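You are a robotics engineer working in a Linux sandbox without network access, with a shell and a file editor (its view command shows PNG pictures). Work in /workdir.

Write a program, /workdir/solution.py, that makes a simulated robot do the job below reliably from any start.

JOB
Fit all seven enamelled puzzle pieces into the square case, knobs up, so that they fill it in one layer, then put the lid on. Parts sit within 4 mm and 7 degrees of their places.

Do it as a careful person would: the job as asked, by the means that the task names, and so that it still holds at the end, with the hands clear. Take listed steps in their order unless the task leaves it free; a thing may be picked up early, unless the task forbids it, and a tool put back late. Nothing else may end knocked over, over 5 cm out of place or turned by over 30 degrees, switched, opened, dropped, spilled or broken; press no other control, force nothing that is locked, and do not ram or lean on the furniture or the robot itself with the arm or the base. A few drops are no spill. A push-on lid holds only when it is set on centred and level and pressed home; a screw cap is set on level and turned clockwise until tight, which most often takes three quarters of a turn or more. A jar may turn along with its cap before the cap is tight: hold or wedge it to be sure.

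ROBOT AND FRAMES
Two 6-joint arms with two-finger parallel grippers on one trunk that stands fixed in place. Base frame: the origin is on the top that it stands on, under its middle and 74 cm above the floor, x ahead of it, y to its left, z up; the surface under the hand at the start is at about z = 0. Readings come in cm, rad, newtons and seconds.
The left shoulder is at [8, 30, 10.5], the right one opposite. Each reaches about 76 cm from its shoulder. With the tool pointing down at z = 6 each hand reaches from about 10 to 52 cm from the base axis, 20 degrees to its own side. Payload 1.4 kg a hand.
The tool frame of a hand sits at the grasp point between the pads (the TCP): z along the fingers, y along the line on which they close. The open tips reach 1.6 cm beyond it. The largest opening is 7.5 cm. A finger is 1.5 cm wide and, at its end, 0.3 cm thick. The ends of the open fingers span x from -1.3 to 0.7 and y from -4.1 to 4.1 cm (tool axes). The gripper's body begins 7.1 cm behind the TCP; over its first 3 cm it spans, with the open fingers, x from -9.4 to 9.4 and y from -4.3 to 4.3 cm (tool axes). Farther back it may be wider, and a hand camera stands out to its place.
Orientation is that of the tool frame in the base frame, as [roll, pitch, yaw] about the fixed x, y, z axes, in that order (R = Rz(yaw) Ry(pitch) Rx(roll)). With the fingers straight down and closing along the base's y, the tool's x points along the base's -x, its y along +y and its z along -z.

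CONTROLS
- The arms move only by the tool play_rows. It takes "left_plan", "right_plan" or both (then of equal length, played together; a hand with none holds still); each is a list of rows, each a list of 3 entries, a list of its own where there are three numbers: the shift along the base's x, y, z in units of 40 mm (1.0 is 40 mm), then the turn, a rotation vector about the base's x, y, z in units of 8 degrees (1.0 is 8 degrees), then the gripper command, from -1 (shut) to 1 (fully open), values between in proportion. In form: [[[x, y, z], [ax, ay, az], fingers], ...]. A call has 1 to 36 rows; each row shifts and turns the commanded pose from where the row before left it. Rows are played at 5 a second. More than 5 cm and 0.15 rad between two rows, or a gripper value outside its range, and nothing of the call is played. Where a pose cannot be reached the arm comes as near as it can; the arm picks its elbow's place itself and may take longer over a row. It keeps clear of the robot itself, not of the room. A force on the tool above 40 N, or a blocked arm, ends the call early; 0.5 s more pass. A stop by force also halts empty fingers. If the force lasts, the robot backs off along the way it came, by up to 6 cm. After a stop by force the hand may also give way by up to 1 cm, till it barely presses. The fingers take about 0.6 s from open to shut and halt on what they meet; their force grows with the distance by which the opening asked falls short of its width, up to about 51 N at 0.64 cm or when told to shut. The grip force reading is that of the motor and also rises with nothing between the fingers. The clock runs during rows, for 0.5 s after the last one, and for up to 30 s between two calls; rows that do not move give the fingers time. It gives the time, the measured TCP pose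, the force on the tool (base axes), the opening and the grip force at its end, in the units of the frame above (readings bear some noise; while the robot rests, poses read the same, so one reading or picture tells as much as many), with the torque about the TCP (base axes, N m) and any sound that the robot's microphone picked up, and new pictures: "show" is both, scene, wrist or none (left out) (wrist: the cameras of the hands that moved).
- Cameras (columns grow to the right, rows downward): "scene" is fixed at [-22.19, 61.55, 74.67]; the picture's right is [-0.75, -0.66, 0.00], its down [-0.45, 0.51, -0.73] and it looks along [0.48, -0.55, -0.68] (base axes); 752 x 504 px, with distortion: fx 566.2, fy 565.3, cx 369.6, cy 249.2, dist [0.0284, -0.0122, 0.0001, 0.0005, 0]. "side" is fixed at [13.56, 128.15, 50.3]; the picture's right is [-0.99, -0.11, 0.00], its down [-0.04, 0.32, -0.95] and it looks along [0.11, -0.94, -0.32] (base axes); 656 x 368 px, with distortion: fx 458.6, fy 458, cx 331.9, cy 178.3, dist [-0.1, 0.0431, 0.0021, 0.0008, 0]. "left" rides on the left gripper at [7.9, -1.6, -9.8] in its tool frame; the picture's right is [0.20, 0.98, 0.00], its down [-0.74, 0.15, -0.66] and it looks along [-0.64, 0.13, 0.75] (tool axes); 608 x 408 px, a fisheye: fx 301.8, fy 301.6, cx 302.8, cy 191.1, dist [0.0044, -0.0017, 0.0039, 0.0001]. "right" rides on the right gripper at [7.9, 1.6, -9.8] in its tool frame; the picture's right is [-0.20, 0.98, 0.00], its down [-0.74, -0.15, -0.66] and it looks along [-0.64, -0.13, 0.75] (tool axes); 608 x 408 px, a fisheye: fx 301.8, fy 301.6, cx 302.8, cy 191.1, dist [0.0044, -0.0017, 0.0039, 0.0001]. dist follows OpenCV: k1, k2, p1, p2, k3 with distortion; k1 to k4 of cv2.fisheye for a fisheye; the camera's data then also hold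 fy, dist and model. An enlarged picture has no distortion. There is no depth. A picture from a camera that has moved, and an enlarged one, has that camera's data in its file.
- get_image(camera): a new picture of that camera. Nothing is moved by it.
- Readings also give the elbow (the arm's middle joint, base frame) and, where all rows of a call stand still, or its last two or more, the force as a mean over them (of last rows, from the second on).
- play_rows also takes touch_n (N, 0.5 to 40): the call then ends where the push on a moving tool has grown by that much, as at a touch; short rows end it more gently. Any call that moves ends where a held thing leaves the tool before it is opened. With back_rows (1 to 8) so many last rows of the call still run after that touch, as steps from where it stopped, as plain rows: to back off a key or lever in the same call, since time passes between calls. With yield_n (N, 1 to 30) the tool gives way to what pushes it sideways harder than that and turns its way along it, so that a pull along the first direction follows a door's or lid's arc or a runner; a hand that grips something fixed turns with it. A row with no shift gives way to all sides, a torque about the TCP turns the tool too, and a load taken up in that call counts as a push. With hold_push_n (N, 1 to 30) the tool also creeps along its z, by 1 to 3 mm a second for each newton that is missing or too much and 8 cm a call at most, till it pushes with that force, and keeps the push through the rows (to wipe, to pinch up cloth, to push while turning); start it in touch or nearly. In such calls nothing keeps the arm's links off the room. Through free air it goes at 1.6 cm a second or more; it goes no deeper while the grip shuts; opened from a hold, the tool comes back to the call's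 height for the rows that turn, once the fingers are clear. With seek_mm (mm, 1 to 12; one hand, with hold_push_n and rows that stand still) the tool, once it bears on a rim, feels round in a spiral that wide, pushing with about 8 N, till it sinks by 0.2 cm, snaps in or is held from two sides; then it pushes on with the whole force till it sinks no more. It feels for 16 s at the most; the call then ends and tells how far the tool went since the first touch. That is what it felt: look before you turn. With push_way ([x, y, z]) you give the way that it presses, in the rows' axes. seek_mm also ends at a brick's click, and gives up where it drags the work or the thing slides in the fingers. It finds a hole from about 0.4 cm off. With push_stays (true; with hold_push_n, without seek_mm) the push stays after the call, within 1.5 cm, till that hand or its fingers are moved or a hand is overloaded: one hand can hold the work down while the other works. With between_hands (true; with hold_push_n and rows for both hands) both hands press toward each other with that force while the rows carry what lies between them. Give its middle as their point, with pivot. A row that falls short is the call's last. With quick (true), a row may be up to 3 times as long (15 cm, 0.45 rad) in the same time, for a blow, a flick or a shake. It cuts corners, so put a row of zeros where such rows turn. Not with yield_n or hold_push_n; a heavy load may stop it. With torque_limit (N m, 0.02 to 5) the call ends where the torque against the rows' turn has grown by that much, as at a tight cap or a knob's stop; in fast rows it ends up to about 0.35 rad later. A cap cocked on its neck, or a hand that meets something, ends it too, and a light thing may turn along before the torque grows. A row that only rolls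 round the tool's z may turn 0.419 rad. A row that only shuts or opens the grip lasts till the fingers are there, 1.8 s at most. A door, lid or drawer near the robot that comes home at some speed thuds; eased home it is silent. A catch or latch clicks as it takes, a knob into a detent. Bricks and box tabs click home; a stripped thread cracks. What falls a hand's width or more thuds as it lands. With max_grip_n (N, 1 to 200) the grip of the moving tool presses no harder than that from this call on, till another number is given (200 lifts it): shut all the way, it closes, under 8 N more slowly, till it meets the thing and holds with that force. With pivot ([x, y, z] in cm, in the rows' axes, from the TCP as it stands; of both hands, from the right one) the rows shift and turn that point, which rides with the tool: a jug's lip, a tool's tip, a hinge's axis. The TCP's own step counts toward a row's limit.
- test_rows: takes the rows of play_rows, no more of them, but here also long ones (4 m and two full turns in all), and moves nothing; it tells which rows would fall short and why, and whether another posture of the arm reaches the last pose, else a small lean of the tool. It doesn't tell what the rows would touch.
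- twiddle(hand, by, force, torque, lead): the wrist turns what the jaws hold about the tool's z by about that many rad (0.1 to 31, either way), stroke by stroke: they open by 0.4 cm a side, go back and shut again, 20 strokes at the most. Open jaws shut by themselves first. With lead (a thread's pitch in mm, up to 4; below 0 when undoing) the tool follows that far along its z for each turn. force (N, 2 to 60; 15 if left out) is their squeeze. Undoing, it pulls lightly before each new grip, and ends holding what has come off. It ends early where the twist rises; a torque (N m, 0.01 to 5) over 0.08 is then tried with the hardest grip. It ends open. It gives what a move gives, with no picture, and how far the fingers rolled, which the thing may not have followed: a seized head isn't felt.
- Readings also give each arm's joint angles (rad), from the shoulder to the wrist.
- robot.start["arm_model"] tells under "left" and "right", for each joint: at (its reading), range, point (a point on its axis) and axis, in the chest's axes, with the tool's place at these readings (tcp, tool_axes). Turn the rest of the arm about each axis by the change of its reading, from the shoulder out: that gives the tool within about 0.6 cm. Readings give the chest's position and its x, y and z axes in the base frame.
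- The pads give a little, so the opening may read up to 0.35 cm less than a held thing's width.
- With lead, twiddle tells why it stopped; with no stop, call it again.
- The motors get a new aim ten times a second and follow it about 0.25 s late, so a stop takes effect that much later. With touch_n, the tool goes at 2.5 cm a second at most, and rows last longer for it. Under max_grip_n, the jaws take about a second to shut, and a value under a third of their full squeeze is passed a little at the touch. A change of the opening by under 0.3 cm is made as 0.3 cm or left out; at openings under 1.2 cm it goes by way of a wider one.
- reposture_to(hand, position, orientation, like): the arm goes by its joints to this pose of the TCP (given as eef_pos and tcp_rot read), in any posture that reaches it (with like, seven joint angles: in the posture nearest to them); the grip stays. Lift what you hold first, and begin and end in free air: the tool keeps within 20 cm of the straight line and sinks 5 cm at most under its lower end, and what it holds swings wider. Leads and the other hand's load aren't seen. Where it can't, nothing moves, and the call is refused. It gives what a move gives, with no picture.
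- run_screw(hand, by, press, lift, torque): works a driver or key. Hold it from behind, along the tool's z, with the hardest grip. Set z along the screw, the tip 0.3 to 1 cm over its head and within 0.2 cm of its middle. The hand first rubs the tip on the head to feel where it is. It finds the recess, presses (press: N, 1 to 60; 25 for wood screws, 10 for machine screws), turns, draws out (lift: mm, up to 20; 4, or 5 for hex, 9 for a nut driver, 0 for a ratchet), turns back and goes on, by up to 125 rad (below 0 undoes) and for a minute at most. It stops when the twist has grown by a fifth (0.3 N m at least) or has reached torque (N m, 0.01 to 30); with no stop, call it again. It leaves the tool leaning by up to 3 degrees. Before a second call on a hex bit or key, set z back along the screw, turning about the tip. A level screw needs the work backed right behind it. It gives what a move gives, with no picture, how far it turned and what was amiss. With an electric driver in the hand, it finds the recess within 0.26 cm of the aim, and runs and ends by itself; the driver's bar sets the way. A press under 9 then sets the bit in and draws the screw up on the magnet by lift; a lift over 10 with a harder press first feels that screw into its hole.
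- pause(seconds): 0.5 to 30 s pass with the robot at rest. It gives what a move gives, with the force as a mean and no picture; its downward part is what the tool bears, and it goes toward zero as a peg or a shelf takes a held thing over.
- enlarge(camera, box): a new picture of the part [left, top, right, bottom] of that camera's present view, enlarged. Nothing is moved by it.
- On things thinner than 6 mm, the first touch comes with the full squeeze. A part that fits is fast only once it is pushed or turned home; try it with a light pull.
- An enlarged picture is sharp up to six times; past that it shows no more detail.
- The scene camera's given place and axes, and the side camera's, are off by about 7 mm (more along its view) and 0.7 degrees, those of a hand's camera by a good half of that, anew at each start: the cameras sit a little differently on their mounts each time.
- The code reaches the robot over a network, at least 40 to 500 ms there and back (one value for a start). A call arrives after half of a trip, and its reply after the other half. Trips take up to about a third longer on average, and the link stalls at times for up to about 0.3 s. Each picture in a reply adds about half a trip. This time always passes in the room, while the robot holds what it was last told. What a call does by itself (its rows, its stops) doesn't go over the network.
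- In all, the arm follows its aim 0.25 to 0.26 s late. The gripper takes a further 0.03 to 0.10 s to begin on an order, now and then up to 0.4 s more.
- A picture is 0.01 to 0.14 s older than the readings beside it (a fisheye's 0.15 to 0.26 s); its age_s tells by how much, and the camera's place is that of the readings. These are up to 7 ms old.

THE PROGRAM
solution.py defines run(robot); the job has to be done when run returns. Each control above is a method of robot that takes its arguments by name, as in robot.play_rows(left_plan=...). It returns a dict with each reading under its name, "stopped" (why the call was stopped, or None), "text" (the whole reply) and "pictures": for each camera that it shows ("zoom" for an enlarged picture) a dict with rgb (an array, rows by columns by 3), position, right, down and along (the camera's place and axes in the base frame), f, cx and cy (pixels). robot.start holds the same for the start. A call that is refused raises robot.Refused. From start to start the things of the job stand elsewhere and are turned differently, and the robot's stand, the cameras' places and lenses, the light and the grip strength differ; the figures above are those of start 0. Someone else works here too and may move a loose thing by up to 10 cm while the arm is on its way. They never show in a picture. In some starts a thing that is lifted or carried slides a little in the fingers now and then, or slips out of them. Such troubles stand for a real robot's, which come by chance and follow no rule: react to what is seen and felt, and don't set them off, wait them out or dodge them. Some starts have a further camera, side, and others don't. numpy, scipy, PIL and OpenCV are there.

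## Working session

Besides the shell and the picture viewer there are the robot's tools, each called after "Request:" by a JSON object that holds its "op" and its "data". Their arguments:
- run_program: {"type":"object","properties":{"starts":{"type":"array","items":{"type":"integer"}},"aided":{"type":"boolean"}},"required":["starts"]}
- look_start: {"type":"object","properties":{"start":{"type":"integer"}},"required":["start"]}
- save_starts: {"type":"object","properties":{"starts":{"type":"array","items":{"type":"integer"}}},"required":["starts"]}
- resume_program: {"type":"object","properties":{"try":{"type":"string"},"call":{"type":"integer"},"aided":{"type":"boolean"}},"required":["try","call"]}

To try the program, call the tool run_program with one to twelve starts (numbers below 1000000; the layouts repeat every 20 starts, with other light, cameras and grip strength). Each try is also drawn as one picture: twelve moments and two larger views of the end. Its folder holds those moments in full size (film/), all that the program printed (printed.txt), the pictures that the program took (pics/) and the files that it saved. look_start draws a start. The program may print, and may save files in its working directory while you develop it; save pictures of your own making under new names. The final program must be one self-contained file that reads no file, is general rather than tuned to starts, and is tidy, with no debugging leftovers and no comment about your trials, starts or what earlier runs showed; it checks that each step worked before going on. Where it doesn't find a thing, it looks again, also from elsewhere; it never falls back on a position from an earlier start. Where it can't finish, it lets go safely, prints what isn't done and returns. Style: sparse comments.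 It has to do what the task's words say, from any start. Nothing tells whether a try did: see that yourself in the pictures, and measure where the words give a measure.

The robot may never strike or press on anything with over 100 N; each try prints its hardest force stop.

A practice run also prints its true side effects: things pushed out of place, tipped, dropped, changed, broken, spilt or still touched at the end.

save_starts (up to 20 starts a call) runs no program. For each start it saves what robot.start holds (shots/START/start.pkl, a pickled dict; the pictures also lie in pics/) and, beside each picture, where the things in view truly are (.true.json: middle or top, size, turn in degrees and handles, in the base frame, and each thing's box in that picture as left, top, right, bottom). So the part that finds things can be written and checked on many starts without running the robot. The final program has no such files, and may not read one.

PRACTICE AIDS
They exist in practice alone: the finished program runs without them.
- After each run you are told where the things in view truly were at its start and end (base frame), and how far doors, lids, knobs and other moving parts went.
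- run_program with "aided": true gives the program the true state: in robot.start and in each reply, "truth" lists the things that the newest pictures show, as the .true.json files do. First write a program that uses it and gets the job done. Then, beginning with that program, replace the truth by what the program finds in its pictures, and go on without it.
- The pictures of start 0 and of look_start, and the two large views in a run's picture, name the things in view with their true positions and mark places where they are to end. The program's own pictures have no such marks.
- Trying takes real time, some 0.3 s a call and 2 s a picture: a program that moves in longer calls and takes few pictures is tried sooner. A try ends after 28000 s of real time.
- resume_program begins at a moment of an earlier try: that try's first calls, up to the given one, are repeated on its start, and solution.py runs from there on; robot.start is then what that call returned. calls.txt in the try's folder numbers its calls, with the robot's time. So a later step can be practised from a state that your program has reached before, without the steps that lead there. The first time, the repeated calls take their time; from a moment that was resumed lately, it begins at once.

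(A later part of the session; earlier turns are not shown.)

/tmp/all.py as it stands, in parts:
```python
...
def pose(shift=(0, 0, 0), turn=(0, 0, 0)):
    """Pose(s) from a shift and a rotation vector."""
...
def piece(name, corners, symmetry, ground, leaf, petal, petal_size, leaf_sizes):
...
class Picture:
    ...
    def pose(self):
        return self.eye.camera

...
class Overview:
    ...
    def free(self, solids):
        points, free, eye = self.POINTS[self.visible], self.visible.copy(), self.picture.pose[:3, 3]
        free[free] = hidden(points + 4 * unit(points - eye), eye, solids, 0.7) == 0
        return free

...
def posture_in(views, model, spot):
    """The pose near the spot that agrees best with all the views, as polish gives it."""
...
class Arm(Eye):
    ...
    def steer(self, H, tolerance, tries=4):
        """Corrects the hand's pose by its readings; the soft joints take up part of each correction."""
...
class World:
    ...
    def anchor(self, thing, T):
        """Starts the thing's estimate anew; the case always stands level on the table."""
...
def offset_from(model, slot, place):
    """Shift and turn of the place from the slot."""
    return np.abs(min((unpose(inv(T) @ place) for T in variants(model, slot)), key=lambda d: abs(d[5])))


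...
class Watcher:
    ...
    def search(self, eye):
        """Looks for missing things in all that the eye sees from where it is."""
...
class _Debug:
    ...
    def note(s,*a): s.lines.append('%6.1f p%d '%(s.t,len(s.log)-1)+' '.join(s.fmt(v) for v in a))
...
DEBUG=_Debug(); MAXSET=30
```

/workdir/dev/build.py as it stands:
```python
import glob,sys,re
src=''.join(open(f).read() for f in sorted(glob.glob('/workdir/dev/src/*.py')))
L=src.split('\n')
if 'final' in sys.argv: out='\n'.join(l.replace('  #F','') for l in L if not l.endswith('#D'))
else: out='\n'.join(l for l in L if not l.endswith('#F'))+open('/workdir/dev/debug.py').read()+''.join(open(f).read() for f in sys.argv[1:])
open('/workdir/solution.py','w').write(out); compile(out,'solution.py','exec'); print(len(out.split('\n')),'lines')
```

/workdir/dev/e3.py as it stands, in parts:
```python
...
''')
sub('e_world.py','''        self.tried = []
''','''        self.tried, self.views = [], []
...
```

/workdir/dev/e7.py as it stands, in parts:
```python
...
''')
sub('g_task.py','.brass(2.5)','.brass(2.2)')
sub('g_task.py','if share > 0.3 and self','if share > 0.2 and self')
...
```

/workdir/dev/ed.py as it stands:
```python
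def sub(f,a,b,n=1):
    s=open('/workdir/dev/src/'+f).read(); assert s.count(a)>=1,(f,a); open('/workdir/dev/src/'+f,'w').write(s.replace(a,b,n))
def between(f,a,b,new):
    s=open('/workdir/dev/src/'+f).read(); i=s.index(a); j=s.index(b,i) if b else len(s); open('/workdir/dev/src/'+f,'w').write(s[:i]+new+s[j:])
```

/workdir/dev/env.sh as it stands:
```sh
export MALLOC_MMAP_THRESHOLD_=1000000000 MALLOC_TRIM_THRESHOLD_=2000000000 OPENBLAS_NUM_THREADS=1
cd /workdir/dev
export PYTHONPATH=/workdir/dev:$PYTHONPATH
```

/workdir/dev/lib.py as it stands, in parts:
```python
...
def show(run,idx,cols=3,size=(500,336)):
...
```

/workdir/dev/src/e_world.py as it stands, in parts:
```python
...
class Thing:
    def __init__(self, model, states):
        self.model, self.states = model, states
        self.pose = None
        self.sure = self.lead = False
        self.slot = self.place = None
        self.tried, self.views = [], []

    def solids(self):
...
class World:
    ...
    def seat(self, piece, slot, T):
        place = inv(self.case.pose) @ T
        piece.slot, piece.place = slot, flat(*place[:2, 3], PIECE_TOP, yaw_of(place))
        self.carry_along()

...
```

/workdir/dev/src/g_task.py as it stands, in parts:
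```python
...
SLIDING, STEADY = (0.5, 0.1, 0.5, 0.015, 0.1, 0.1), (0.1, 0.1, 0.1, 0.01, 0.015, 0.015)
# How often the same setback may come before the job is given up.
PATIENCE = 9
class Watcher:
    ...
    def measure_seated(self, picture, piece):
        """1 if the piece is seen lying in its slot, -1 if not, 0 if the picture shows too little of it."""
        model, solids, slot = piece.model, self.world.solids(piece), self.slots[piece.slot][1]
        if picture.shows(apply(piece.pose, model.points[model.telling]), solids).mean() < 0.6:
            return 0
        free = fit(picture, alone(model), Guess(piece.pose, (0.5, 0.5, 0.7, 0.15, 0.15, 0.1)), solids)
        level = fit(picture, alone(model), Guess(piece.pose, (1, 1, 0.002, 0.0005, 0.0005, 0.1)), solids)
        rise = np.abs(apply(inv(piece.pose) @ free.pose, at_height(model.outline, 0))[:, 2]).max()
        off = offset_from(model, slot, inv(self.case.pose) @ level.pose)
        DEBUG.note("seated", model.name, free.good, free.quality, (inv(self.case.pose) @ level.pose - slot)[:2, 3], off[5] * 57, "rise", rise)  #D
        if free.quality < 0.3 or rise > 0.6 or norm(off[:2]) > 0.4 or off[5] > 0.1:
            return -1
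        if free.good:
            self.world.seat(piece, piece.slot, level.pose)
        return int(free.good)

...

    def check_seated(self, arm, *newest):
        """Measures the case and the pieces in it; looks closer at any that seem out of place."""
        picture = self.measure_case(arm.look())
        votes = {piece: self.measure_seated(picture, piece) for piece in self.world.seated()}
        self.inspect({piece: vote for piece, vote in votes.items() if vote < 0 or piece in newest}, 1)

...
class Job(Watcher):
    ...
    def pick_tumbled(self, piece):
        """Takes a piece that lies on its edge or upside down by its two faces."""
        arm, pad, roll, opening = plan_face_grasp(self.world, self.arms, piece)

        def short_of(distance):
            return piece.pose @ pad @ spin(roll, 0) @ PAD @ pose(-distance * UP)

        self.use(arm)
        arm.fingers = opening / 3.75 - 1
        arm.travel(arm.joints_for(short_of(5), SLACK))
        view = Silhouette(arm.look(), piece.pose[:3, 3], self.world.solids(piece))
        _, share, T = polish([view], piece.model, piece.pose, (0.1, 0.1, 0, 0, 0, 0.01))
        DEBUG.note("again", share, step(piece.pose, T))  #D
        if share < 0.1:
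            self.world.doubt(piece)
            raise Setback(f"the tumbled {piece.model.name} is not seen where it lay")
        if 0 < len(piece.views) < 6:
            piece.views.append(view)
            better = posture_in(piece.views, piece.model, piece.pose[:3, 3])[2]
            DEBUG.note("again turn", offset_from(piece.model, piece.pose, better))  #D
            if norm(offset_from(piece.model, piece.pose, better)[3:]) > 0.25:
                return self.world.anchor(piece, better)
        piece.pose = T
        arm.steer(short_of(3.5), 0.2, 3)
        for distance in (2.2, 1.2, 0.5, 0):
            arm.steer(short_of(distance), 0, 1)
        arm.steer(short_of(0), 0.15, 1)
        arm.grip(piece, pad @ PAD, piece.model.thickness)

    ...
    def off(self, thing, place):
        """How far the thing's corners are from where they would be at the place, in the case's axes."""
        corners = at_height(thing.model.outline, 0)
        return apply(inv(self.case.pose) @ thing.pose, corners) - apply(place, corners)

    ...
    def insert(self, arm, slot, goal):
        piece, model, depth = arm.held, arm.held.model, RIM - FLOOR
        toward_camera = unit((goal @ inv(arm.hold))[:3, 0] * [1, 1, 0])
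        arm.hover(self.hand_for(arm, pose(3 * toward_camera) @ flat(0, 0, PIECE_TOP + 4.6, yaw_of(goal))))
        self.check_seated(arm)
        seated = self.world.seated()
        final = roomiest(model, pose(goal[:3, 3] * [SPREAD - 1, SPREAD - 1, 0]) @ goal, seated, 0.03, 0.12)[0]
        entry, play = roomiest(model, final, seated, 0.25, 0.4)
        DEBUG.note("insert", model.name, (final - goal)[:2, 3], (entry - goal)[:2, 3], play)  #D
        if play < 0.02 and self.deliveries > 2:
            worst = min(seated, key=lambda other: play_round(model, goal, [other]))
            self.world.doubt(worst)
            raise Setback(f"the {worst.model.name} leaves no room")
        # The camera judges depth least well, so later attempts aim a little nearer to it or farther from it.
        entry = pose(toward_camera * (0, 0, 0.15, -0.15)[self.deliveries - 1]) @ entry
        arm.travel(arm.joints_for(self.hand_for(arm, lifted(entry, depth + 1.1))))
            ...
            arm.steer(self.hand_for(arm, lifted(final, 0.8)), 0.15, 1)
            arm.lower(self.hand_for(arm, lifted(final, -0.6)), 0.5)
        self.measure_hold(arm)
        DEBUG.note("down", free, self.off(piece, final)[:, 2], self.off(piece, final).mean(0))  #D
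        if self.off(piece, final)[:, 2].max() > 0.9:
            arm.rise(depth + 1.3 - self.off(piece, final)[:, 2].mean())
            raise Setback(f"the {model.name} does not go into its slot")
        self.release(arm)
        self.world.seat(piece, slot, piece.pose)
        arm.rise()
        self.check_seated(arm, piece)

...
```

```bash
cd /workdir/runs; for r in 036_start305 036_start307 042_start319 043_start13 028_start250; do echo == $r; grep -E "insert|down|seated|SETBACK" $r/notes.txt | python3 -c "
import sys,re,math
for l in sys.stdin:
    if ' seated ' in l:
        v=re.search(r'\[(.*?)\]',l)[1].split()
        if math.hypot(*map(float,v))<0.24: continue
    print(l.rstrip()[:110])" | tail -14; done
```

```text
== 036_start305
 249.1 p55 insert small triangle [0.07 -0.07] [-0.09 0.21] 0.18
 267.8 p58 down True [0.05 0.11 0.07] [0.02 -0.04 0.08]
 272.3 p59 seated slanted piece True 0.81 [0.29 -0.07] 0.45 rise 0.06
 304.7 p63 insert square [0.07 -0.00] [0.01 0.02] 0.09
 319.9 p66 down True [0.07 0.06 0.03 0.03] [0.07 0.00 0.05]
 324.5 p67 SETBACK no arm can take the small triangle
 362.6 p72 SETBACK the case is not seen where it stood
 380.1 p76 insert small triangle [0.00 0.00] [0.00 -0.08] 0.11
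 402.3 p79 down True [-0.07 -0.11 -0.07] [0.07 -0.00 -0.08]
 407.2 p80 seated medium triangle False 0.19 [0.60 -0.15] 2.64 rise 0.24
 407.2 p80 seated slanted piece True 0.98 [0.33 -0.06] 0.02 rise 0.17
 427.9 p83 seated slanted piece True 0.91 [0.34 -0.06] 0.40 rise 0.11
 433.9 p84 seated slanted piece True 0.86 [0.32 -0.05] 0.34 rise 0.31
 466.0 p88 set down lid [28.00 -9.03 5.87]
== 036_start307
 270.5 p56 down True [0.24 0.19 0.21 0.26] [0.21 -0.04 0.23]
 296.9 p61 insert small triangle [0.07 -0.07] [-0.07 0.13] 0.16
 317.7 p64 down True [0.05 0.02 0.03] [0.08 -0.02 0.04]
 322.7 p65 seated small triangle True 0.79 [0.15 0.37] 0.44 rise 0.13
 325.8 p66 seated small triangle True 0.87 [0.16 0.40] 0.40 rise 0.04
 331.8 p67 seated small triangle True 0.96 [0.19 0.37] 0.21 rise 0.06
 331.8 p67 SETBACK the small triangle is not seen in its slot
 358.6 p72 insert small triangle [0.07 -0.07] [-0.07 0.15] 0.17
 376.3 p75 down True [-0.03 -0.03 -0.04] [0.03 -0.00 -0.03]
 410.2 p80 insert square [0.07 -0.00] [0.01 -0.06] 0.12
 427.1 p83 down True [0.03 -0.00 0.04 0.07] [0.14 -0.06 0.03]
 453.2 p88 insert small triangle [0.00 0.00] [0.08 -0.06] 0.10
 471.1 p91 down True [0.10 0.12 0.11] [0.04 -0.04 0.11]
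 508.9 p97 SETBACK the lid is not in the fingers
== 042_start319
 404.3 p63 seated small triangle True 0.90 [0.29 -0.59] 9.26 rise 0.32
 404.3 p63 SETBACK the small triangle is not seen in its slot
 436.9 p68 insert small triangle [-0.07 0.07] [0.13 -0.33] 0.24
 461.1 p71 down True [0.25 0.27 0.24] [-0.11 -0.05 0.25]
 466.9 p72 seated medium triangle True 0.98 [-0.10 -0.22] 1.22 rise 0.10
 488.7 p76 insert square [-0.07 0.00] [0.01 -0.06] 0.13
 509.8 p79 down True [0.19 0.18 0.16 0.17] [-0.18 0.11 0.17]
 515.6 p80 seated medium triangle True 0.97 [-0.08 -0.23] 1.48 rise 0.10
 543.1 p84 insert small triangle [0.00 -0.04] [-0.12 0.02] 0.18
 562.1 p87 down True [0.19 0.15 0.19] [-0.08 0.02 0.18]
 567.8 p88 seated medium triangle True 0.93 [-0.08 -0.26] 1.01 rise 0.11
 573.0 p89 seated medium triangle True 0.86 [-0.08 -0.25] 0.80 rise 0.19
 579.7 p90 seated medium triangle True 0.95 [-0.04 -0.32] 0.92 rise 0.40
 579.7 p90 seated small triangle True 0.94 [-0.19 -0.15] 0.04 rise 0.15
== 043_start13
1349.0 p274 seated large triangle True 1.00 [-0.25 -0.01] 2.61 rise 0.19
1349.0 p274 insert small triangle [0.07 0.07] [-0.17 -0.05] 0.16
1372.0 p277 down True [0.17 0.17 0.19] [-0.05 -0.33 0.18]
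1376.7 p278 seated large triangle True 1.00 [-0.29 -0.00] 2.80 rise 0.21
1376.7 p278 seated small triangle True 0.73 [-0.06 -0.25] 0.23 rise 0.08
1401.8 p282 seated large triangle True 1.00 [-0.32 0.01] 2.52 rise 0.11
1401.8 p282 insert square [-0.08 -0.05] [0.00 -0.25] 0.07
1418.9 p285 down True [0.06 0.00 0.02 0.08] [0.07 -0.09 0.04]
1507.1 p294 seated large triangle True 1.00 [-0.28 0.03] 2.52 rise 0.23
1507.1 p294 insert small triangle [-0.14 0.12] [-0.12 0.16] -0.03
1528.5 p297 down True [0.24 0.20 0.24] [0.09 0.08 0.23]
1533.3 p298 seated large triangle True 0.99 [-0.24 0.01] 1.97 rise 0.17
1540.7 p299 seated square True 0.99 [0.25 -0.10] 0.17 rise 0.05
1547.5 p300 seated square True 1.00 [0.23 -0.08] 0.19 rise 0.02
== 028_start250
 363.3 p57 SETBACK the small triangle is not seen where it lay
 394.0 p63 SETBACK the small triangle is not in the fingers
 425.8 p70 seated large triangle True 0.96 [0.27 0.00] 0.29 rise 0.18
 425.8 p70 insert small triangle [0.07 0.05] [0.03 0.15] 0.07
 453.6 p73 down True [-0.21 -0.19 -0.20] [-0.03 -0.02 -0.20]
 459.9 p74 seated large triangle True 0.98 [0.25 -0.01] 0.14 rise 0.08
 494.9 p78 seated large triangle True 0.99 [0.24 -0.00] 0.03 rise 0.12
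 494.9 p78 insert square [0.09 0.02] [0.09 0.04] 0.03
 520.2 p81 down True [-0.04 -0.06 -0.09 -0.07] [-0.02 0.01 -0.07]
 526.4 p82 seated large triangle True 1.00 [0.24 0.01] 0.01 rise 0.15
 559.1 p86 insert small triangle [0.00 0.04] [0.08 0.02] 0.14
 581.8 p89 down True [-0.02 -0.01 -0.03] [0.03 0.02 -0.02]
 592.9 p91 seated large triangle True 0.99 [0.27 -0.01] 0.15 rise 0.14
 598.4 p92 seated large triangle True 0.92 [0.28 -0.02] 0.45 rise 0.27
```

```bash
cd /workdir/dev; . ./env.sh; python - <<'EOF'
from ed import *
sub('e_world.py','''        self.tried, self.views = [], []
''','''        self.tried, self.views, self.insertions = [], [], 0
''')
sub('g_task.py','''        if free.quality < 0.3 or rise > 0.6 or norm(off[:2]) > 0.4 or off[5] > 0.1:
''','''        allowed = min(STRICT + 0.04 * (piece.insertions - 1), TOLERANCE)
        if free.quality < 0.3 or rise > 0.6 or norm(off[:2]) > allowed or off[5] > 0.1:
''')
sub('g_task.py','''        self.world.seat(piece, slot, piece.pose)
''','''        self.world.seat(piece, slot, piece.pose)
        piece.insertions += 1
''')
sub('g_task.py','''# How often the same''','''# How far a piece may seem off its place: at first, and when setting it in anew does not help.
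STRICT, TOLERANCE = 0.29, 0.4
# How often the same''')
EOF
echo "STRICT=0.14" > probe8.py; python build.py probe8.py; grep -E "posture|TRUE|again|face grasp|SETBACK" /workdir/runs/043_start16/notes.txt | sed -n 2,16p | cut -c1-170;  grep -E "insert slanted|down|hold|align|SETBACK" /workdir/runs/043_start13/notes.txt | grep -A24 -m1 "insert slanted" | cut -c1-120
```

```text
1858 lines
 198.3 p30 TRUE large triangle [25.6, -1.3, 3.8] tilt 23 [0.0, 7.7]
 314.8 p47 TRUE medium triangle [20.7, -7.2, 2.8] tilt 43 [-0.1, 5.8]
 356.4 p53 TRUE medium triangle [38.6, -0.9, 2.4] tilt 47 [-2.5, 7.4]
 373.2 p62 face grasp right 2.25 0.53 0.00 4.40 [-0.05 0.70 -0.72] [39.14 -2.81 3.86]
 381.6 p63 again 0.58 [-0.22 0.16 0.00 -0.00 -0.00 0.03]
 422.6 p63 TRUE medium triangle [36.6, 4.9, 2.2] tilt 133 [-2.8, 7.2]
 500.3 p82 posture medium triangle 4 41.07 0.49 [35.95 5.20 1.96] [-0.32 -0.67 -0.68] low 0.42 box [35.79 5.58 1.81]
 500.3 p82 TRUE medium triangle [36.6, 4.9, 2.2] tilt 133 [-2.8, 7.2]
 500.3 p82 face grasp right 0.85 0.98 0.00 4.40 [0.28 0.61 -0.74] [34.47 4.27 4.91]
 516.4 p83 again -0.14 [-0.25 0.07 0.00 -0.00 -0.00 -0.09]
 516.4 p83 SETBACK the tumbled medium triangle is not seen where it lay
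 580.8 p102 posture medium triangle 4 39.47 0.48 [35.81 5.21 1.94] [-0.28 -0.70 -0.65] low 0.25 box [35.62 5.57 1.79]
 580.8 p102 TRUE medium triangle [36.6, 4.9, 2.2] tilt 133 [-2.8, 7.2]
 580.8 p102 face grasp right 0.79 0.98 0.00 4.40 [0.21 0.62 -0.76] [34.50 4.22 4.96]
 596.0 p103 again -0.19 [-0.10 -0.02 0.00 -0.00 -0.00 -0.10]
 971.5 p186 insert slanted piece [-0.07 -0.04] [0.07 0.02] 0.18
 976.2 p187 hold True 0.91 107 [-0.02 -0.01 0.04 -0.08 -0.03 -0.05] [-0.20 -0.09 0.93]
 976.2 p188 align [-0.12 -0.03 -0.14] 0.15
 984.7 p189 hold True 0.97 113 [-0.01 -0.01 0.01 0.01 0.50 -0.31] [-0.21 -0.10 0.94]
 984.7 p189 down False [1.81 1.84 1.83 1.79] [0.09 0.09 1.82]
 987.5 p189 SETBACK the slanted piece does not go into its slot
 988.9 p190 insert slanted piece [-0.07 -0.04] [0.07 -0.02] 0.16
 991.9 p191 hold True 0.94 110 [0.01 0.00 -0.02 0.05 0.09 0.06] [-0.19 -0.09 0.94]
 991.9 p192 align [0.06 -0.03 -0.21] 0.09
 999.8 p193 hold True 0.97 113 [0.01 -0.00 -0.01 0.11 0.34 -0.17] [-0.20 -0.09 0.96]
 999.8 p193 down False [1.76 1.79 1.77 1.74] [0.18 0.03 1.77]
1002.6 p193 SETBACK the slanted piece does not go into its slot
1004.0 p194 insert slanted piece [-0.07 -0.04] [0.05 -0.04] 0.15
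1008.2 p195 hold True 0.94 110 [0.01 0.00 -0.02 0.12 -0.09 0.15] [-0.19 -0.09 0.96]
1008.2 p196 align [0.11 -0.11 -0.03] 0.18
1017.8 p197 hold True 0.96 112 [-0.00 -0.00 -0.01 0.14 -0.59 0.02] [-0.19 -0.10 0.96]
1017.8 p197 down False [1.81 1.83 1.80 1.78] [-0.08 0.01 1.81]
1020.6 p197 SETBACK the slanted piece does not go into its slot
1022.0 p198 insert slanted piece [-0.07 -0.04] [0.07 -0.04] 0.15
1026.8 p199 hold True 0.95 111 [0.00 0.00 -0.01 0.12 -0.66 0.12] [-0.18 -0.09 0.94]
1026.8 p200 align [0.10 -0.02 -0.18] 0.14
1035.5 p201 hold True 0.96 112 [-0.02 -0.00 0.02 0.11 -0.36 -0.07] [-0.20 -0.10 0.99]
1035.5 p201 down False [1.81 1.82 1.81 1.80] [0.33 0.01 1.81]
1038.4 p201 SETBACK the slanted piece does not go into its slot
1038.4 p201 set down slanted piece [15.89 6.17 4.68]
```

Request:
{"op": "run_program", "data": {"starts": [328,329,330,331]}}

```text
start 328: the program ran to its end; ended at 565 s after 417 calls; force stops 0; side effects: none; picture: runs/044_start328/film.png
truly, at the start (base frame, cm): square case middle [36.4, 19.2, 1.4], turned 13.0 degrees; large triangle middle [39.5, 51.3, 2.6], turned 101.0 degrees; large triangle middle [23.3, 60.4, 2.3], turned -5.0 degrees; medium triangle middle [44.5, 34.2, 2.6], turned -3.0 degrees; square block middle [50.9, 58.3, 2.5], turned 115.0 degrees; slanted block middle [25.0, 37.1, 2.6], turned -89.0 degrees; small triangle middle [26.7, -12.5, 2.6], turned -163.0 degrees; small triangle middle [9.1, -12.2, 1.7], turned -147.0 degrees; enamelled lid middle [46.9, -13.6, 3.5], turned 153.0 degrees; puzzle board middle [36.4, 44.7, 0.5], turned -91.0 degrees; lid board middle [38.7, -13.0, 0.5], turned -87.0 degrees
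truly, at the end (base frame, cm): square case middle [36.4, 19.2, 1.4], turned 13.0 degrees; large triangle middle [39.9, 20.0, 2.6], turned 102.0 degrees; large triangle middle [35.6, 22.8, 2.6], turned -167.0 degrees; medium triangle middle [32.4, 12.7, 2.6], turned 148.0 degrees; square block middle [32.8, 18.4, 2.6], turned 103.0 degrees; slanted block middle [39.3, 14.3, 2.6], turned -167.0 degrees; small triangle middle [36.9, 17.4, 2.6], turned 13.0 degrees; small triangle middle [30.3, 21.6, 2.6], turned -77.0 degrees; enamelled lid middle [36.4, 19.2, 4.7], turned -167.0 degrees
Setback: the large triangle is not seen in its slot.
Setback: the medium triangle is not in the fingers.
Setback: the small triangle is not in the fingers.
Done: all pieces are in the case and the lid is on.
real 360 s, 111 pictures, 3 setbacks

start 329: the program ran to its end; ended at 652 s after 400 calls; force stops 0; side effects: none; picture: runs/044_start329/film.png
truly, at the start (base frame, cm): square case middle [33.1, 18.7, 1.4], turned -92.0 degrees; large triangle middle [46.8, 43.2, 2.6], turned -176.0 degrees; large triangle middle [20.2, 60.4, 2.2], turned -29.0 degrees; medium triangle middle [44.9, 35.4, 2.6], turned 0.0 degrees; square block middle [36.7, 58.0, 2.6], turned -90.0 degrees; slanted block middle [25.3, 37.2, 2.6], turned -86.0 degrees; small triangle middle [31.7, -2.0, 2.6], turned 119.0 degrees; small triangle middle [10.4, -4.9, 1.7], turned -129.0 degrees; enamelled lid middle [45.2, -7.5, 3.5], turned -95.0 degrees; puzzle board middle [36.2, 45.4, 0.5], turned -88.0 degrees; lid board middle [37.6, -7.3, 0.5], turned -92.0 degrees
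truly, at the end (base frame, cm): square case middle [33.1, 18.7, 1.4], turned -92.0 degrees; large triangle middle [33.3, 22.3, 2.6], turned 179.0 degrees; large triangle middle [29.4, 18.7, 2.6], turned -92.0 degrees; medium triangle middle [38.4, 13.0, 2.6], turned -136.0 degrees; square block middle [33.0, 15.0, 2.6], turned -2.0 degrees; slanted block middle [38.5, 20.3, 2.6], turned -91.0 degrees; small triangle middle [29.3, 13.3, 2.6], turned -1.0 degrees; small triangle middle [34.9, 18.5, 2.6], turned 89.0 degrees; enamelled lid middle [33.1, 18.6, 4.7], turned -92.0 degrees
Setback: the square is not in the fingers.
Setback: the small triangle is not seen where it lay.
Setback: the small triangle is not seen in its slot.
Done: all pieces are in the case and the lid is on.
real 395 s, 111 pictures, 3 setbacks

start 330: the program ran to its end; ended at 878 s after 560 calls; force stops 0; side effects: none; picture: runs/044_start330/film.png
truly, at the start (base frame, cm): square case middle [36.6, -1.1, 1.4], turned -89.0 degrees; large triangle middle [36.9, 25.5, 2.6], turned 148.0 degrees; large triangle middle [18.6, 32.9, 2.1], turned 114.0 degrees; medium triangle middle [40.8, 13.1, 2.6], turned 175.0 degrees; square block middle [41.7, 39.8, 2.4], turned -143.0 degrees; slanted block middle [24.2, 17.3, 2.6], turned -88.0 degrees; small triangle middle [31.8, -21.2, 2.6], turned 96.0 degrees; small triangle middle [18.0, -38.1, 1.7], turned 84.0 degrees; enamelled lid middle [38.0, -38.0, 3.5], turned -21.0 degrees; lid board middle [37.5, -27.9, 0.5], turned -83.0 degrees; puzzle board middle [35.5, 25.0, 0.5], turned -90.0 degrees
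truly, at the end (base frame, cm): square case middle [36.6, -1.1, 1.4], turned -89.0 degrees; large triangle middle [33.0, -1.1, 2.6], turned -89.0 degrees; large triangle middle [36.7, -4.7, 2.6], turned 1.0 degrees; medium triangle middle [42.1, 4.4, 2.6], turned -44.0 degrees; square block middle [40.3, -1.0, 2.6], turned 1.0 degrees; slanted block middle [34.8, 4.3, 2.6], turned -179.0 degrees; small triangle middle [42.2, -4.7, 2.6], turned 91.0 degrees; small triangle middle [36.6, 0.8, 2.6], turned -179.0 degrees; enamelled lid middle [36.6, -1.1, 4.7], turned 1.0 degrees
Setback: the square is not seen in its slot.
Setback: the small triangle is not seen in its slot.
Setback: the medium triangle is not seen in its slot.
Done: all pieces are in the case and the lid is on.
real 547 s, 165 pictures, 3 setbacks

start 331: the program ran to its end; ended at 557 s after 390 calls; force stops 0; side effects: none; picture: runs/044_start331/film.png
truly, at the start (base frame, cm): square case middle [43.1, -20.1, 1.4], turned 172.0 degrees; large triangle middle [35.1, 12.7, 2.6], turned 88.0 degrees; large triangle middle [20.8, 19.0, 2.5], turned -21.0 degrees; medium triangle middle [50.7, -0.5, 2.3], turned 94.0 degrees; square block middle [50.7, 14.6, 2.4], turned 0.0 degrees; slanted block middle [24.2, -2.7, 2.6], turned -88.0 degrees; small triangle middle [21.8, -39.7, 2.6], turned 176.0 degrees; small triangle middle [8.9, -55.3, 1.7], turned -123.0 degrees; enamelled lid middle [39.1, -42.4, 3.5], turned -170.0 degrees; lid board middle [34.7, -46.7, 0.5], turned -94.0 degrees; puzzle board middle [35.5, 5.0, 0.5], turned -90.0 degrees
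truly, at the end (base frame, cm): square case middle [43.1, -20.1, 1.4], turned 172.0 degrees; large triangle middle [42.6, -23.7, 2.6], turned -8.0 degrees; large triangle middle [39.4, -19.7, 2.6], turned -98.0 degrees; medium triangle middle [49.3, -15.6, 2.6], turned -53.0 degrees; square block middle [46.8, -20.7, 2.6], turned -98.0 degrees; slanted block middle [42.1, -14.6, 2.6], turned -7.0 degrees; small triangle middle [48.1, -24.5, 2.6], turned 82.0 degrees; small triangle middle [43.4, -18.5, 2.6], turned 172.0 degrees; enamelled lid middle [43.1, -20.1, 4.7], turned 172.0 degrees
Setback: the square is not seen where it lay.
Setback: the square is not in the fingers.
Done: all pieces are in the case and the lid is on.
real 367 s, 110 pictures, 2 setbacks
```

```bash
cd /workdir/dev; . ./env.sh; sed -i 's/^STRICT, TOLERANCE = 0.29, 0.4/STRICT, TOLERANCE = 0.25, 0.4/' src/g_task.py; python -c "
from lib import *
show('043_start13',[186,188,189,193],2,(760,510))
import shutil; shutil.copy('/tmp/m.png','/tmp/m1.png')
show('043_start16',[80,82,83,103],2,(608,408))"; awk '$1>940 && $1<1135' /workdir/runs/043_start13/notes.txt | grep -E "seated|track case|expects . case|plan|insert|down" | cut -c1-130 | head -50
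```

```text
 953.6 p181 plan slanted piece right 0.00 0 [270.00 0.00] [30.58 -22.88 1.63]
 956.8 p182 plan slanted piece right 0.00 0 [270.00 0.00] [30.26 -22.85 2.36]
 971.5 p186 track case True 0.71 195
 971.5 p186 seated medium triangle True 0.96 [-0.00 0.04] 0.01 rise 0.11
 971.5 p186 insert slanted piece [-0.07 -0.04] [0.07 0.02] 0.18
 976.2 p188 track case True 0.90 187
 984.7 p189 down False [1.81 1.84 1.83 1.79] [0.09 0.09 1.82]
 988.9 p190 track case True 0.77 208
 988.9 p190 seated medium triangle True 0.97 [0.02 0.01] 0.18 rise 0.16
 988.9 p190 insert slanted piece [-0.07 -0.04] [0.07 -0.02] 0.16
 991.9 p192 track case True 0.88 188
 999.8 p193 down False [1.76 1.79 1.77 1.74] [0.18 0.03 1.77]
1004.0 p194 track case True 0.77 221
1004.0 p194 seated medium triangle True 0.96 [0.03 -0.01] 0.26 rise 0.11
1004.0 p194 insert slanted piece [-0.07 -0.04] [0.05 -0.04] 0.15
1008.2 p196 track case True 0.81 157
1017.8 p197 down False [1.81 1.83 1.80 1.78] [-0.08 0.01 1.81]
1022.0 p198 track case True 0.73 210
1022.0 p198 seated medium triangle True 0.95 [0.03 -0.04] 0.13 rise 0.20
1022.0 p198 insert slanted piece [-0.07 -0.04] [0.07 -0.04] 0.15
1026.8 p200 track case True 0.87 191
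1035.5 p201 down False [1.81 1.82 1.81 1.80] [0.33 0.01 1.81]
1038.4 p201 set down slanted piece [15.89 6.17 4.68]
1053.8 p202 plan slanted piece left 0.08 0 [280.00 7.00] [15.98 5.95 2.31]
1080.0 p206 track case True 0.84 239
1080.0 p206 seated large triangle True 0.99 [-0.05 -0.02] 0.52 rise 0.13
1080.0 p206 seated medium triangle True 0.84 [0.03 -0.01] 0.89 rise 0.06
1080.0 p206 insert slanted piece [-0.07 -0.04] [0.05 -0.04] 0.16
1083.3 p208 track case True 0.69 224
1085.4 p210 track case True 0.69 222
1098.6 p211 down False [2.00 2.18 2.20 2.02] [0.70 -0.61 2.10]
1102.9 p212 track case True 0.85 231
1102.9 p212 seated large triangle True 0.99 [-0.05 -0.08] 0.81 rise 0.24
1102.9 p212 seated medium triangle True 0.85 [-0.06 -0.02] 0.51 rise 0.14
1102.9 p212 insert slanted piece [-0.07 -0.04] [0.07 0.02] 0.18
1106.2 p214 track case True 0.68 230
1109.7 p216 track case True 0.68 222
1127.1 p217 down True [0.49 0.53 0.54 0.49] [0.25 -0.05 0.51]
1131.8 p218 track case True 0.68 336
1131.8 p218 seated large triangle True 1.00 [-0.12 -0.12] 1.83 rise 0.37
1131.8 p218 seated medium triangle True 0.94 [-0.06 -0.05] 0.27 rise 0.31
1131.8 p218 seated slanted piece True 0.97 [0.13 0.14] 0.23 rise 0.62
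```

View /tmp/m1.png

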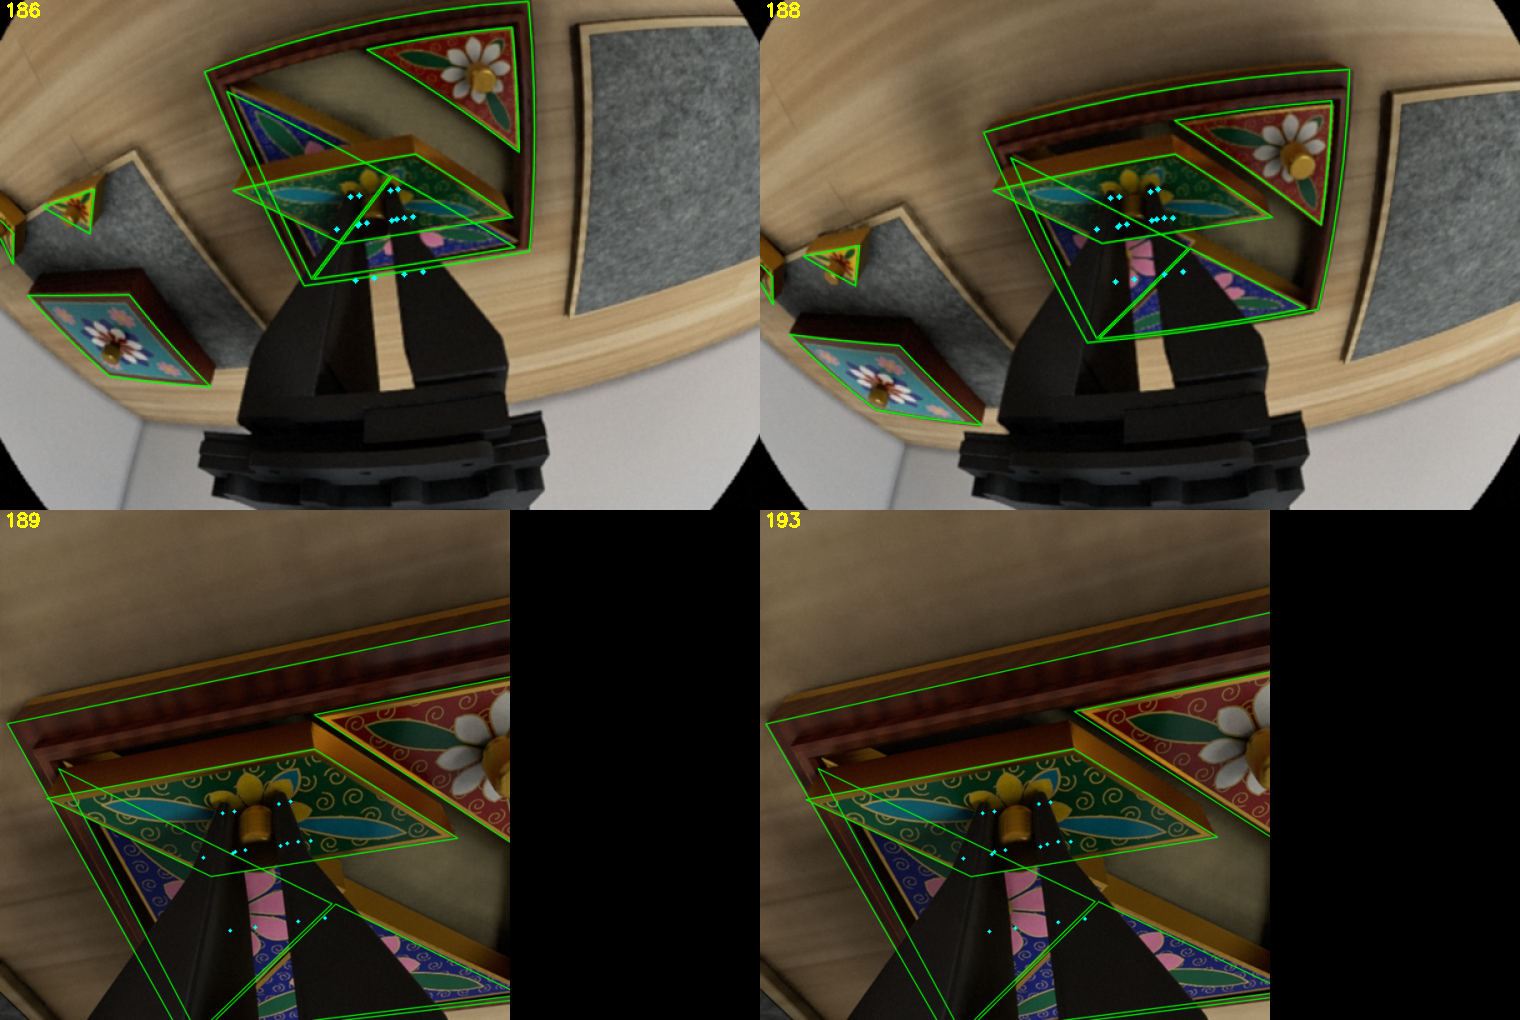

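View /tmp/m.png

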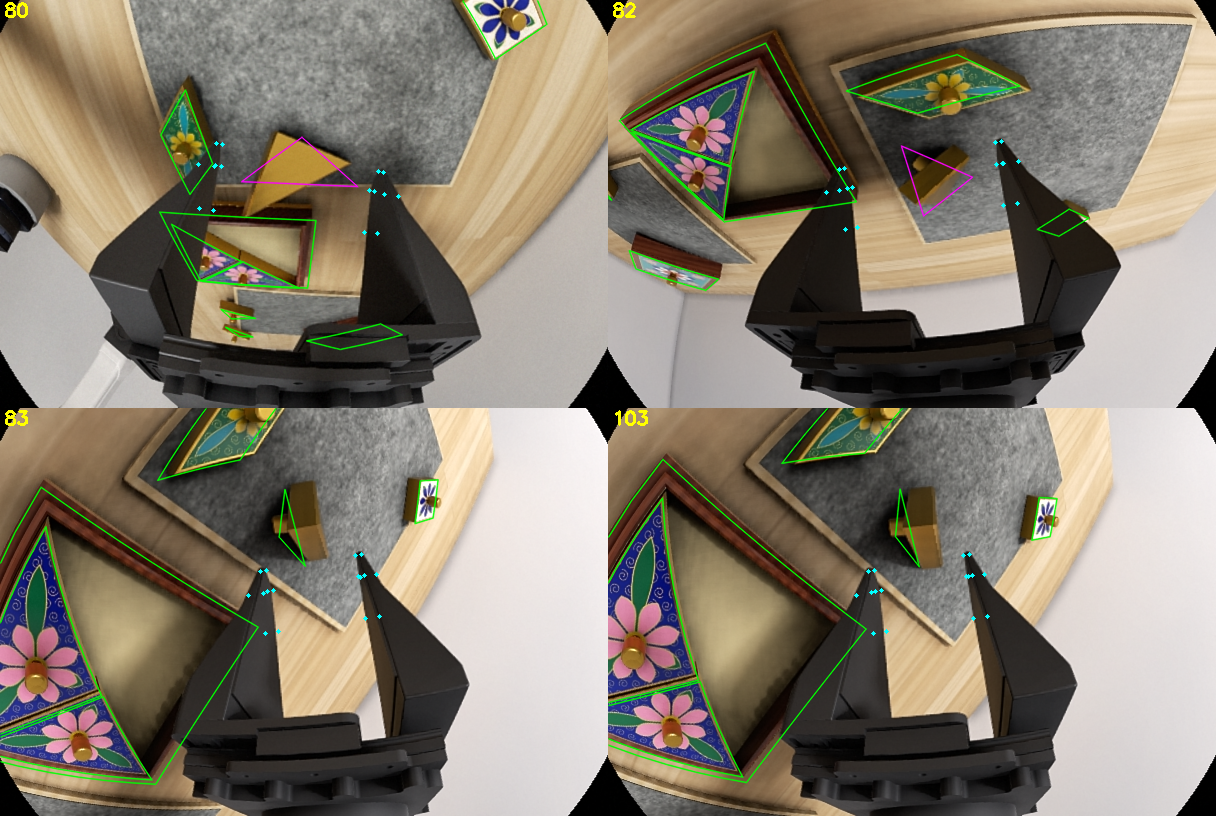

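```bash
cd /workdir/dev; . ./env.sh; python - <<'EOF'
from ed import *
sub('g_task.py','''        self.check_seated(arm)
        seated = self.world.seated()
''','''        seated = self.world.seated()
        self.check_seated(arm, seated if self.deliveries > 1 else [])
''')
sub('g_task.py','''    def check_seated(self, arm, *newest):
        """Measures the case and the pieces in it; looks closer at any that seem out of place."""''','''    def check_seated(self, arm, suspects):
        """Measures the case and the pieces in it; looks closer at the suspects and any that seem out of place."""''')
sub('g_task.py','piece in newest}','piece in suspects}')
sub('g_task.py','self.check_seated(arm, piece)','self.check_seated(arm, [piece])')
between('g_task.py','''        if share < 0.1:''','''        arm.steer(short_of(3.5)''','''        if share > 0.2 and 0 < len(piece.views) < 6:
            piece.views.append(view)
            better = posture_in(piece.views, piece.model, piece.pose[:3, 3])[2]
            DEBUG.note("again turn", offset_from(piece.model, piece.pose, better))  #D
            if norm(offset_from(piece.model, piece.pose, better)[3:]) > 0.25:
                return self.world.anchor(piece, better)
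        if share > 0.2:
            piece.pose = T
''')
EOF
sed -n '/def inspect/,/def measure_hold/p' src/g_task.py; python build.py probe7.py
```

```text
    def inspect(self, votes, needed):
        """Looks at seated pieces from above until the views agree; any not seen in its slot has to be found anew."""
        def open_cases():
            return [piece for piece in votes if -3 < votes[piece] < needed]

        for arm in self.from_above(self.case.pose[:3, 3], CASE.radius, 5 if open_cases() else 0):
            picture = self.measure_case(arm.zoom(self.case.pose[:3, 3], CASE.radius))
            for piece in open_cases():
                votes[piece] += self.measure_seated(picture, piece)
            if not open_cases():
                break
        for piece in votes:
            if votes[piece] < 1:
                self.world.doubt(piece)
        if self.world.missing():
            raise Setback(f"the {self.world.missing()[0].model.name} is not seen in its slot")

    def check_seated(self, arm, suspects):
        """Measures the case and the pieces in it; looks closer at the suspects and any that seem out of place."""
        picture = self.measure_case(arm.look())
        votes = {piece: self.measure_seated(picture, piece) for piece in self.world.seated()}
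        self.inspect({piece: vote for piece, vote in votes.items() if vote < 0 or piece in suspects}, 1)

    def measure_hold(self, arm):
1886 lines
```

Request:
{"op": "run_program", "data": {"starts": [17,18,19,20], "aided": true}}

```text
start 17: the program ran to its end; ended at 2082 s after 1098 calls; force stops 0; side effects: none; picture: runs/045_start17/film.png
truly, at the start (base frame, cm): square case middle [33.5, -10.5, 1.4], turned -90.0 degrees; large triangle middle [37.4, 15.3, 2.6], turned 27.0 degrees; large triangle middle [32.0, 33.6, 2.3], turned -103.0 degrees; medium triangle middle [42.7, 4.4, 2.6], turned -11.0 degrees; square block middle [50.4, 29.1, 2.3], turned -98.0 degrees; slanted block middle [27.9, 4.9, 2.6], turned -8.0 degrees; small triangle middle [28.0, -30.9, 2.6], turned 23.0 degrees; small triangle middle [24.4, -50.1, 2.4], turned 43.0 degrees; enamelled lid middle [44.3, -30.8, 3.5], turned 83.0 degrees; lid board middle [39.3, -37.0, 0.5], turned -99.0 degrees; puzzle board middle [36.3, 15.9, 0.5], turned -99.0 degrees
truly, at the end (base frame, cm): square case middle [33.5, -10.5, 1.4], turned -90.0 degrees; large triangle middle [33.7, -7.1, 2.6], turned 180.0 degrees; large triangle middle [37.2, -10.6, 2.6], turned 90.0 degrees; medium triangle middle [28.2, -16.0, 2.6], turned 135.0 degrees; square block middle [29.9, -10.8, 2.6], turned 0.0 degrees; slanted block middle [35.3, -16.0, 2.6], turned 0.0 degrees; small triangle middle [28.2, -7.2, 2.6], turned -90.0 degrees; small triangle middle [33.6, -12.5, 2.6], turned 0.0 degrees; enamelled lid middle [33.6, -10.6, 4.7], turned 180.0 degrees
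Setback: the medium triangle is not seen in its slot.
Done: all pieces are in the case and the lid is on.
real 1526 s, 372 pictures, 1 setbacks

start 18: the program ran to its end; ended at 1827 s after 1089 calls; force stops 0; side effects: none; picture: runs/045_start18/film.png
truly, at the start (base frame, cm): square case middle [33.5, -10.5, 1.4], turned -90.0 degrees; large triangle middle [36.7, 14.6, 2.6], turned 36.0 degrees; large triangle middle [25.7, 28.6, 2.6], turned -18.0 degrees; medium triangle middle [41.6, 2.1, 2.6], turned -2.0 degrees; square block middle [51.2, 25.8, 2.3], turned -23.0 degrees; slanted block middle [24.2, 7.3, 2.6], turned -88.0 degrees; small triangle middle [26.7, -30.9, 2.6], turned 10.0 degrees; small triangle middle [28.2, -41.2, 2.6], turned -31.0 degrees; enamelled lid middle [47.4, -31.6, 3.5], turned 158.0 degrees; lid board middle [36.8, -37.1, 0.5], turned -85.0 degrees; puzzle board middle [35.5, 15.0, 0.5], turned -90.0 degrees
truly, at the end (base frame, cm): square case middle [33.5, -10.5, 1.4], turned -90.0 degrees; large triangle middle [30.0, -10.7, 2.6], turned -90.0 degrees; large triangle middle [33.6, -7.2, 2.6], turned -180.0 degrees; medium triangle middle [39.0, -16.0, 2.6], turned -135.0 degrees; square block middle [33.7, -14.3, 2.6], turned -90.0 degrees; slanted block middle [39.0, -8.8, 2.6], turned 90.0 degrees; small triangle middle [35.5, -10.7, 2.6], turned 89.0 degrees; small triangle middle [30.1, -16.0, 2.6], turned 0.0 degrees; enamelled lid middle [33.5, -10.6, 4.7], turned -180.0 degrees
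Setback: the large triangle is not seen where it lay.
Setback: the large triangle is not seen where it lay.
Setback: the large triangle does not go into its slot.
Setback: the large triangle does not go into its slot.
Setback: the medium triangle is not seen where it lay.
Setback: the small triangle is not seen in its slot.
Done: all pieces are in the case and the lid is on.
real 1363 s, 355 pictures, 6 setbacks

start 19: the program ran to its end; ended at 1805 s after 838 calls; force stops 0; side effects: none; picture: runs/045_start19/film.png
truly, at the start (base frame, cm): square case middle [25.8, -5.5, 1.4], turned 167.0 degrees; large triangle middle [38.0, 20.4, 2.6], turned 40.0 degrees; large triangle middle [27.0, 36.7, 2.2], turned -153.0 degrees; medium triangle middle [45.4, 5.9, 2.2], turned -142.0 degrees; square block middle [49.6, 24.9, 2.6], turned -3.0 degrees; slanted block middle [25.9, 12.3, 2.6], turned -84.0 degrees; small triangle middle [31.2, -35.1, 2.6], turned -85.0 degrees; small triangle middle [26.2, -43.6, 2.6], turned 113.0 degrees; enamelled lid middle [49.8, -40.0, 3.5], turned 110.0 degrees; lid board middle [37.4, -33.7, 0.5], turned -97.0 degrees; puzzle board middle [36.7, 20.8, 0.5], turned -86.0 degrees
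truly, at the end (base frame, cm): square case middle [25.8, -5.5, 1.4], turned 167.0 degrees; large triangle middle [22.2, -4.9, 2.6], turned -103.0 degrees; large triangle middle [26.6, -2.0, 2.6], turned 167.0 degrees; medium triangle middle [29.9, -12.1, 2.6], turned -148.0 degrees; square block middle [25.0, -9.2, 2.6], turned -13.0 degrees; slanted block middle [31.5, -5.1, 2.6], turned 78.0 degrees; small triangle middle [21.1, -10.1, 2.6], turned -13.0 degrees; small triangle middle [27.7, -6.0, 2.6], turned 77.0 degrees; enamelled lid middle [25.8, -5.5, 4.7], turned 167.0 degrees
Setback: the small triangle is not seen where it lay.
Setback: no arm can take the tumbled small triangle.
Setback: no arm can take the tumbled small triangle.
Done: all pieces are in the case and the lid is on.
real 1187 s, 287 pictures, 3 setbacks

start 20: the program ran to its end; ended at 2021 s after 1166 calls; force stops 0; side effects: none; picture: runs/045_start20/film.png
truly, at the start (base frame, cm): square case middle [38.4, -1.8, 1.4], turned 90.0 degrees; large triangle middle [36.7, 24.6, 2.6], turned 36.0 degrees; large triangle middle [24.4, 39.8, 2.5], turned 153.0 degrees; medium triangle middle [51.9, 20.9, 2.1], turned -106.0 degrees; square block middle [47.1, 40.2, 2.3], turned 138.0 degrees; slanted block middle [24.2, 17.3, 2.6], turned -88.0 degrees; small triangle middle [25.7, -41.3, 2.6], turned -140.0 degrees; small triangle middle [32.0, -23.9, 2.6], turned -58.0 degrees; enamelled lid middle [47.3, -27.3, 3.5], turned -19.0 degrees; puzzle board middle [35.5, 25.0, 0.5], turned -90.0 degrees; lid board middle [34.4, -27.4, 0.5], turned -89.0 degrees
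truly, at the end (base frame, cm): square case middle [38.4, -1.8, 1.4], turned 90.0 degrees; large triangle middle [38.4, -5.5, 2.6], turned 0.0 degrees; large triangle middle [34.7, -1.9, 2.6], turned -89.0 degrees; medium triangle middle [43.8, 3.6, 2.6], turned -44.0 degrees; square block middle [42.1, -1.9, 2.6], turned 0.0 degrees; slanted block middle [36.6, 3.4, 2.6], turned -180.0 degrees; small triangle middle [43.9, -5.5, 2.6], turned 90.0 degrees; small triangle middle [38.5, -0.2, 2.6], turned 180.0 degrees; enamelled lid middle [38.4, -1.8, 4.7], turned 1.0 degrees
Setback: no arm can take the tumbled small triangle.
Setback: no arm can take the tumbled small triangle.
Setback: no arm can take the tumbled small triangle.
Setback: no arm can take the tumbled small triangle.
Setback: the small triangle is not seen where it lay.
Setback: the small triangle is not seen in its slot.
Setback: the slanted piece is not seen in its slot.
Done: all pieces are in the case and the lid is on.
real 1466 s, 412 pictures, 7 setbacks
```

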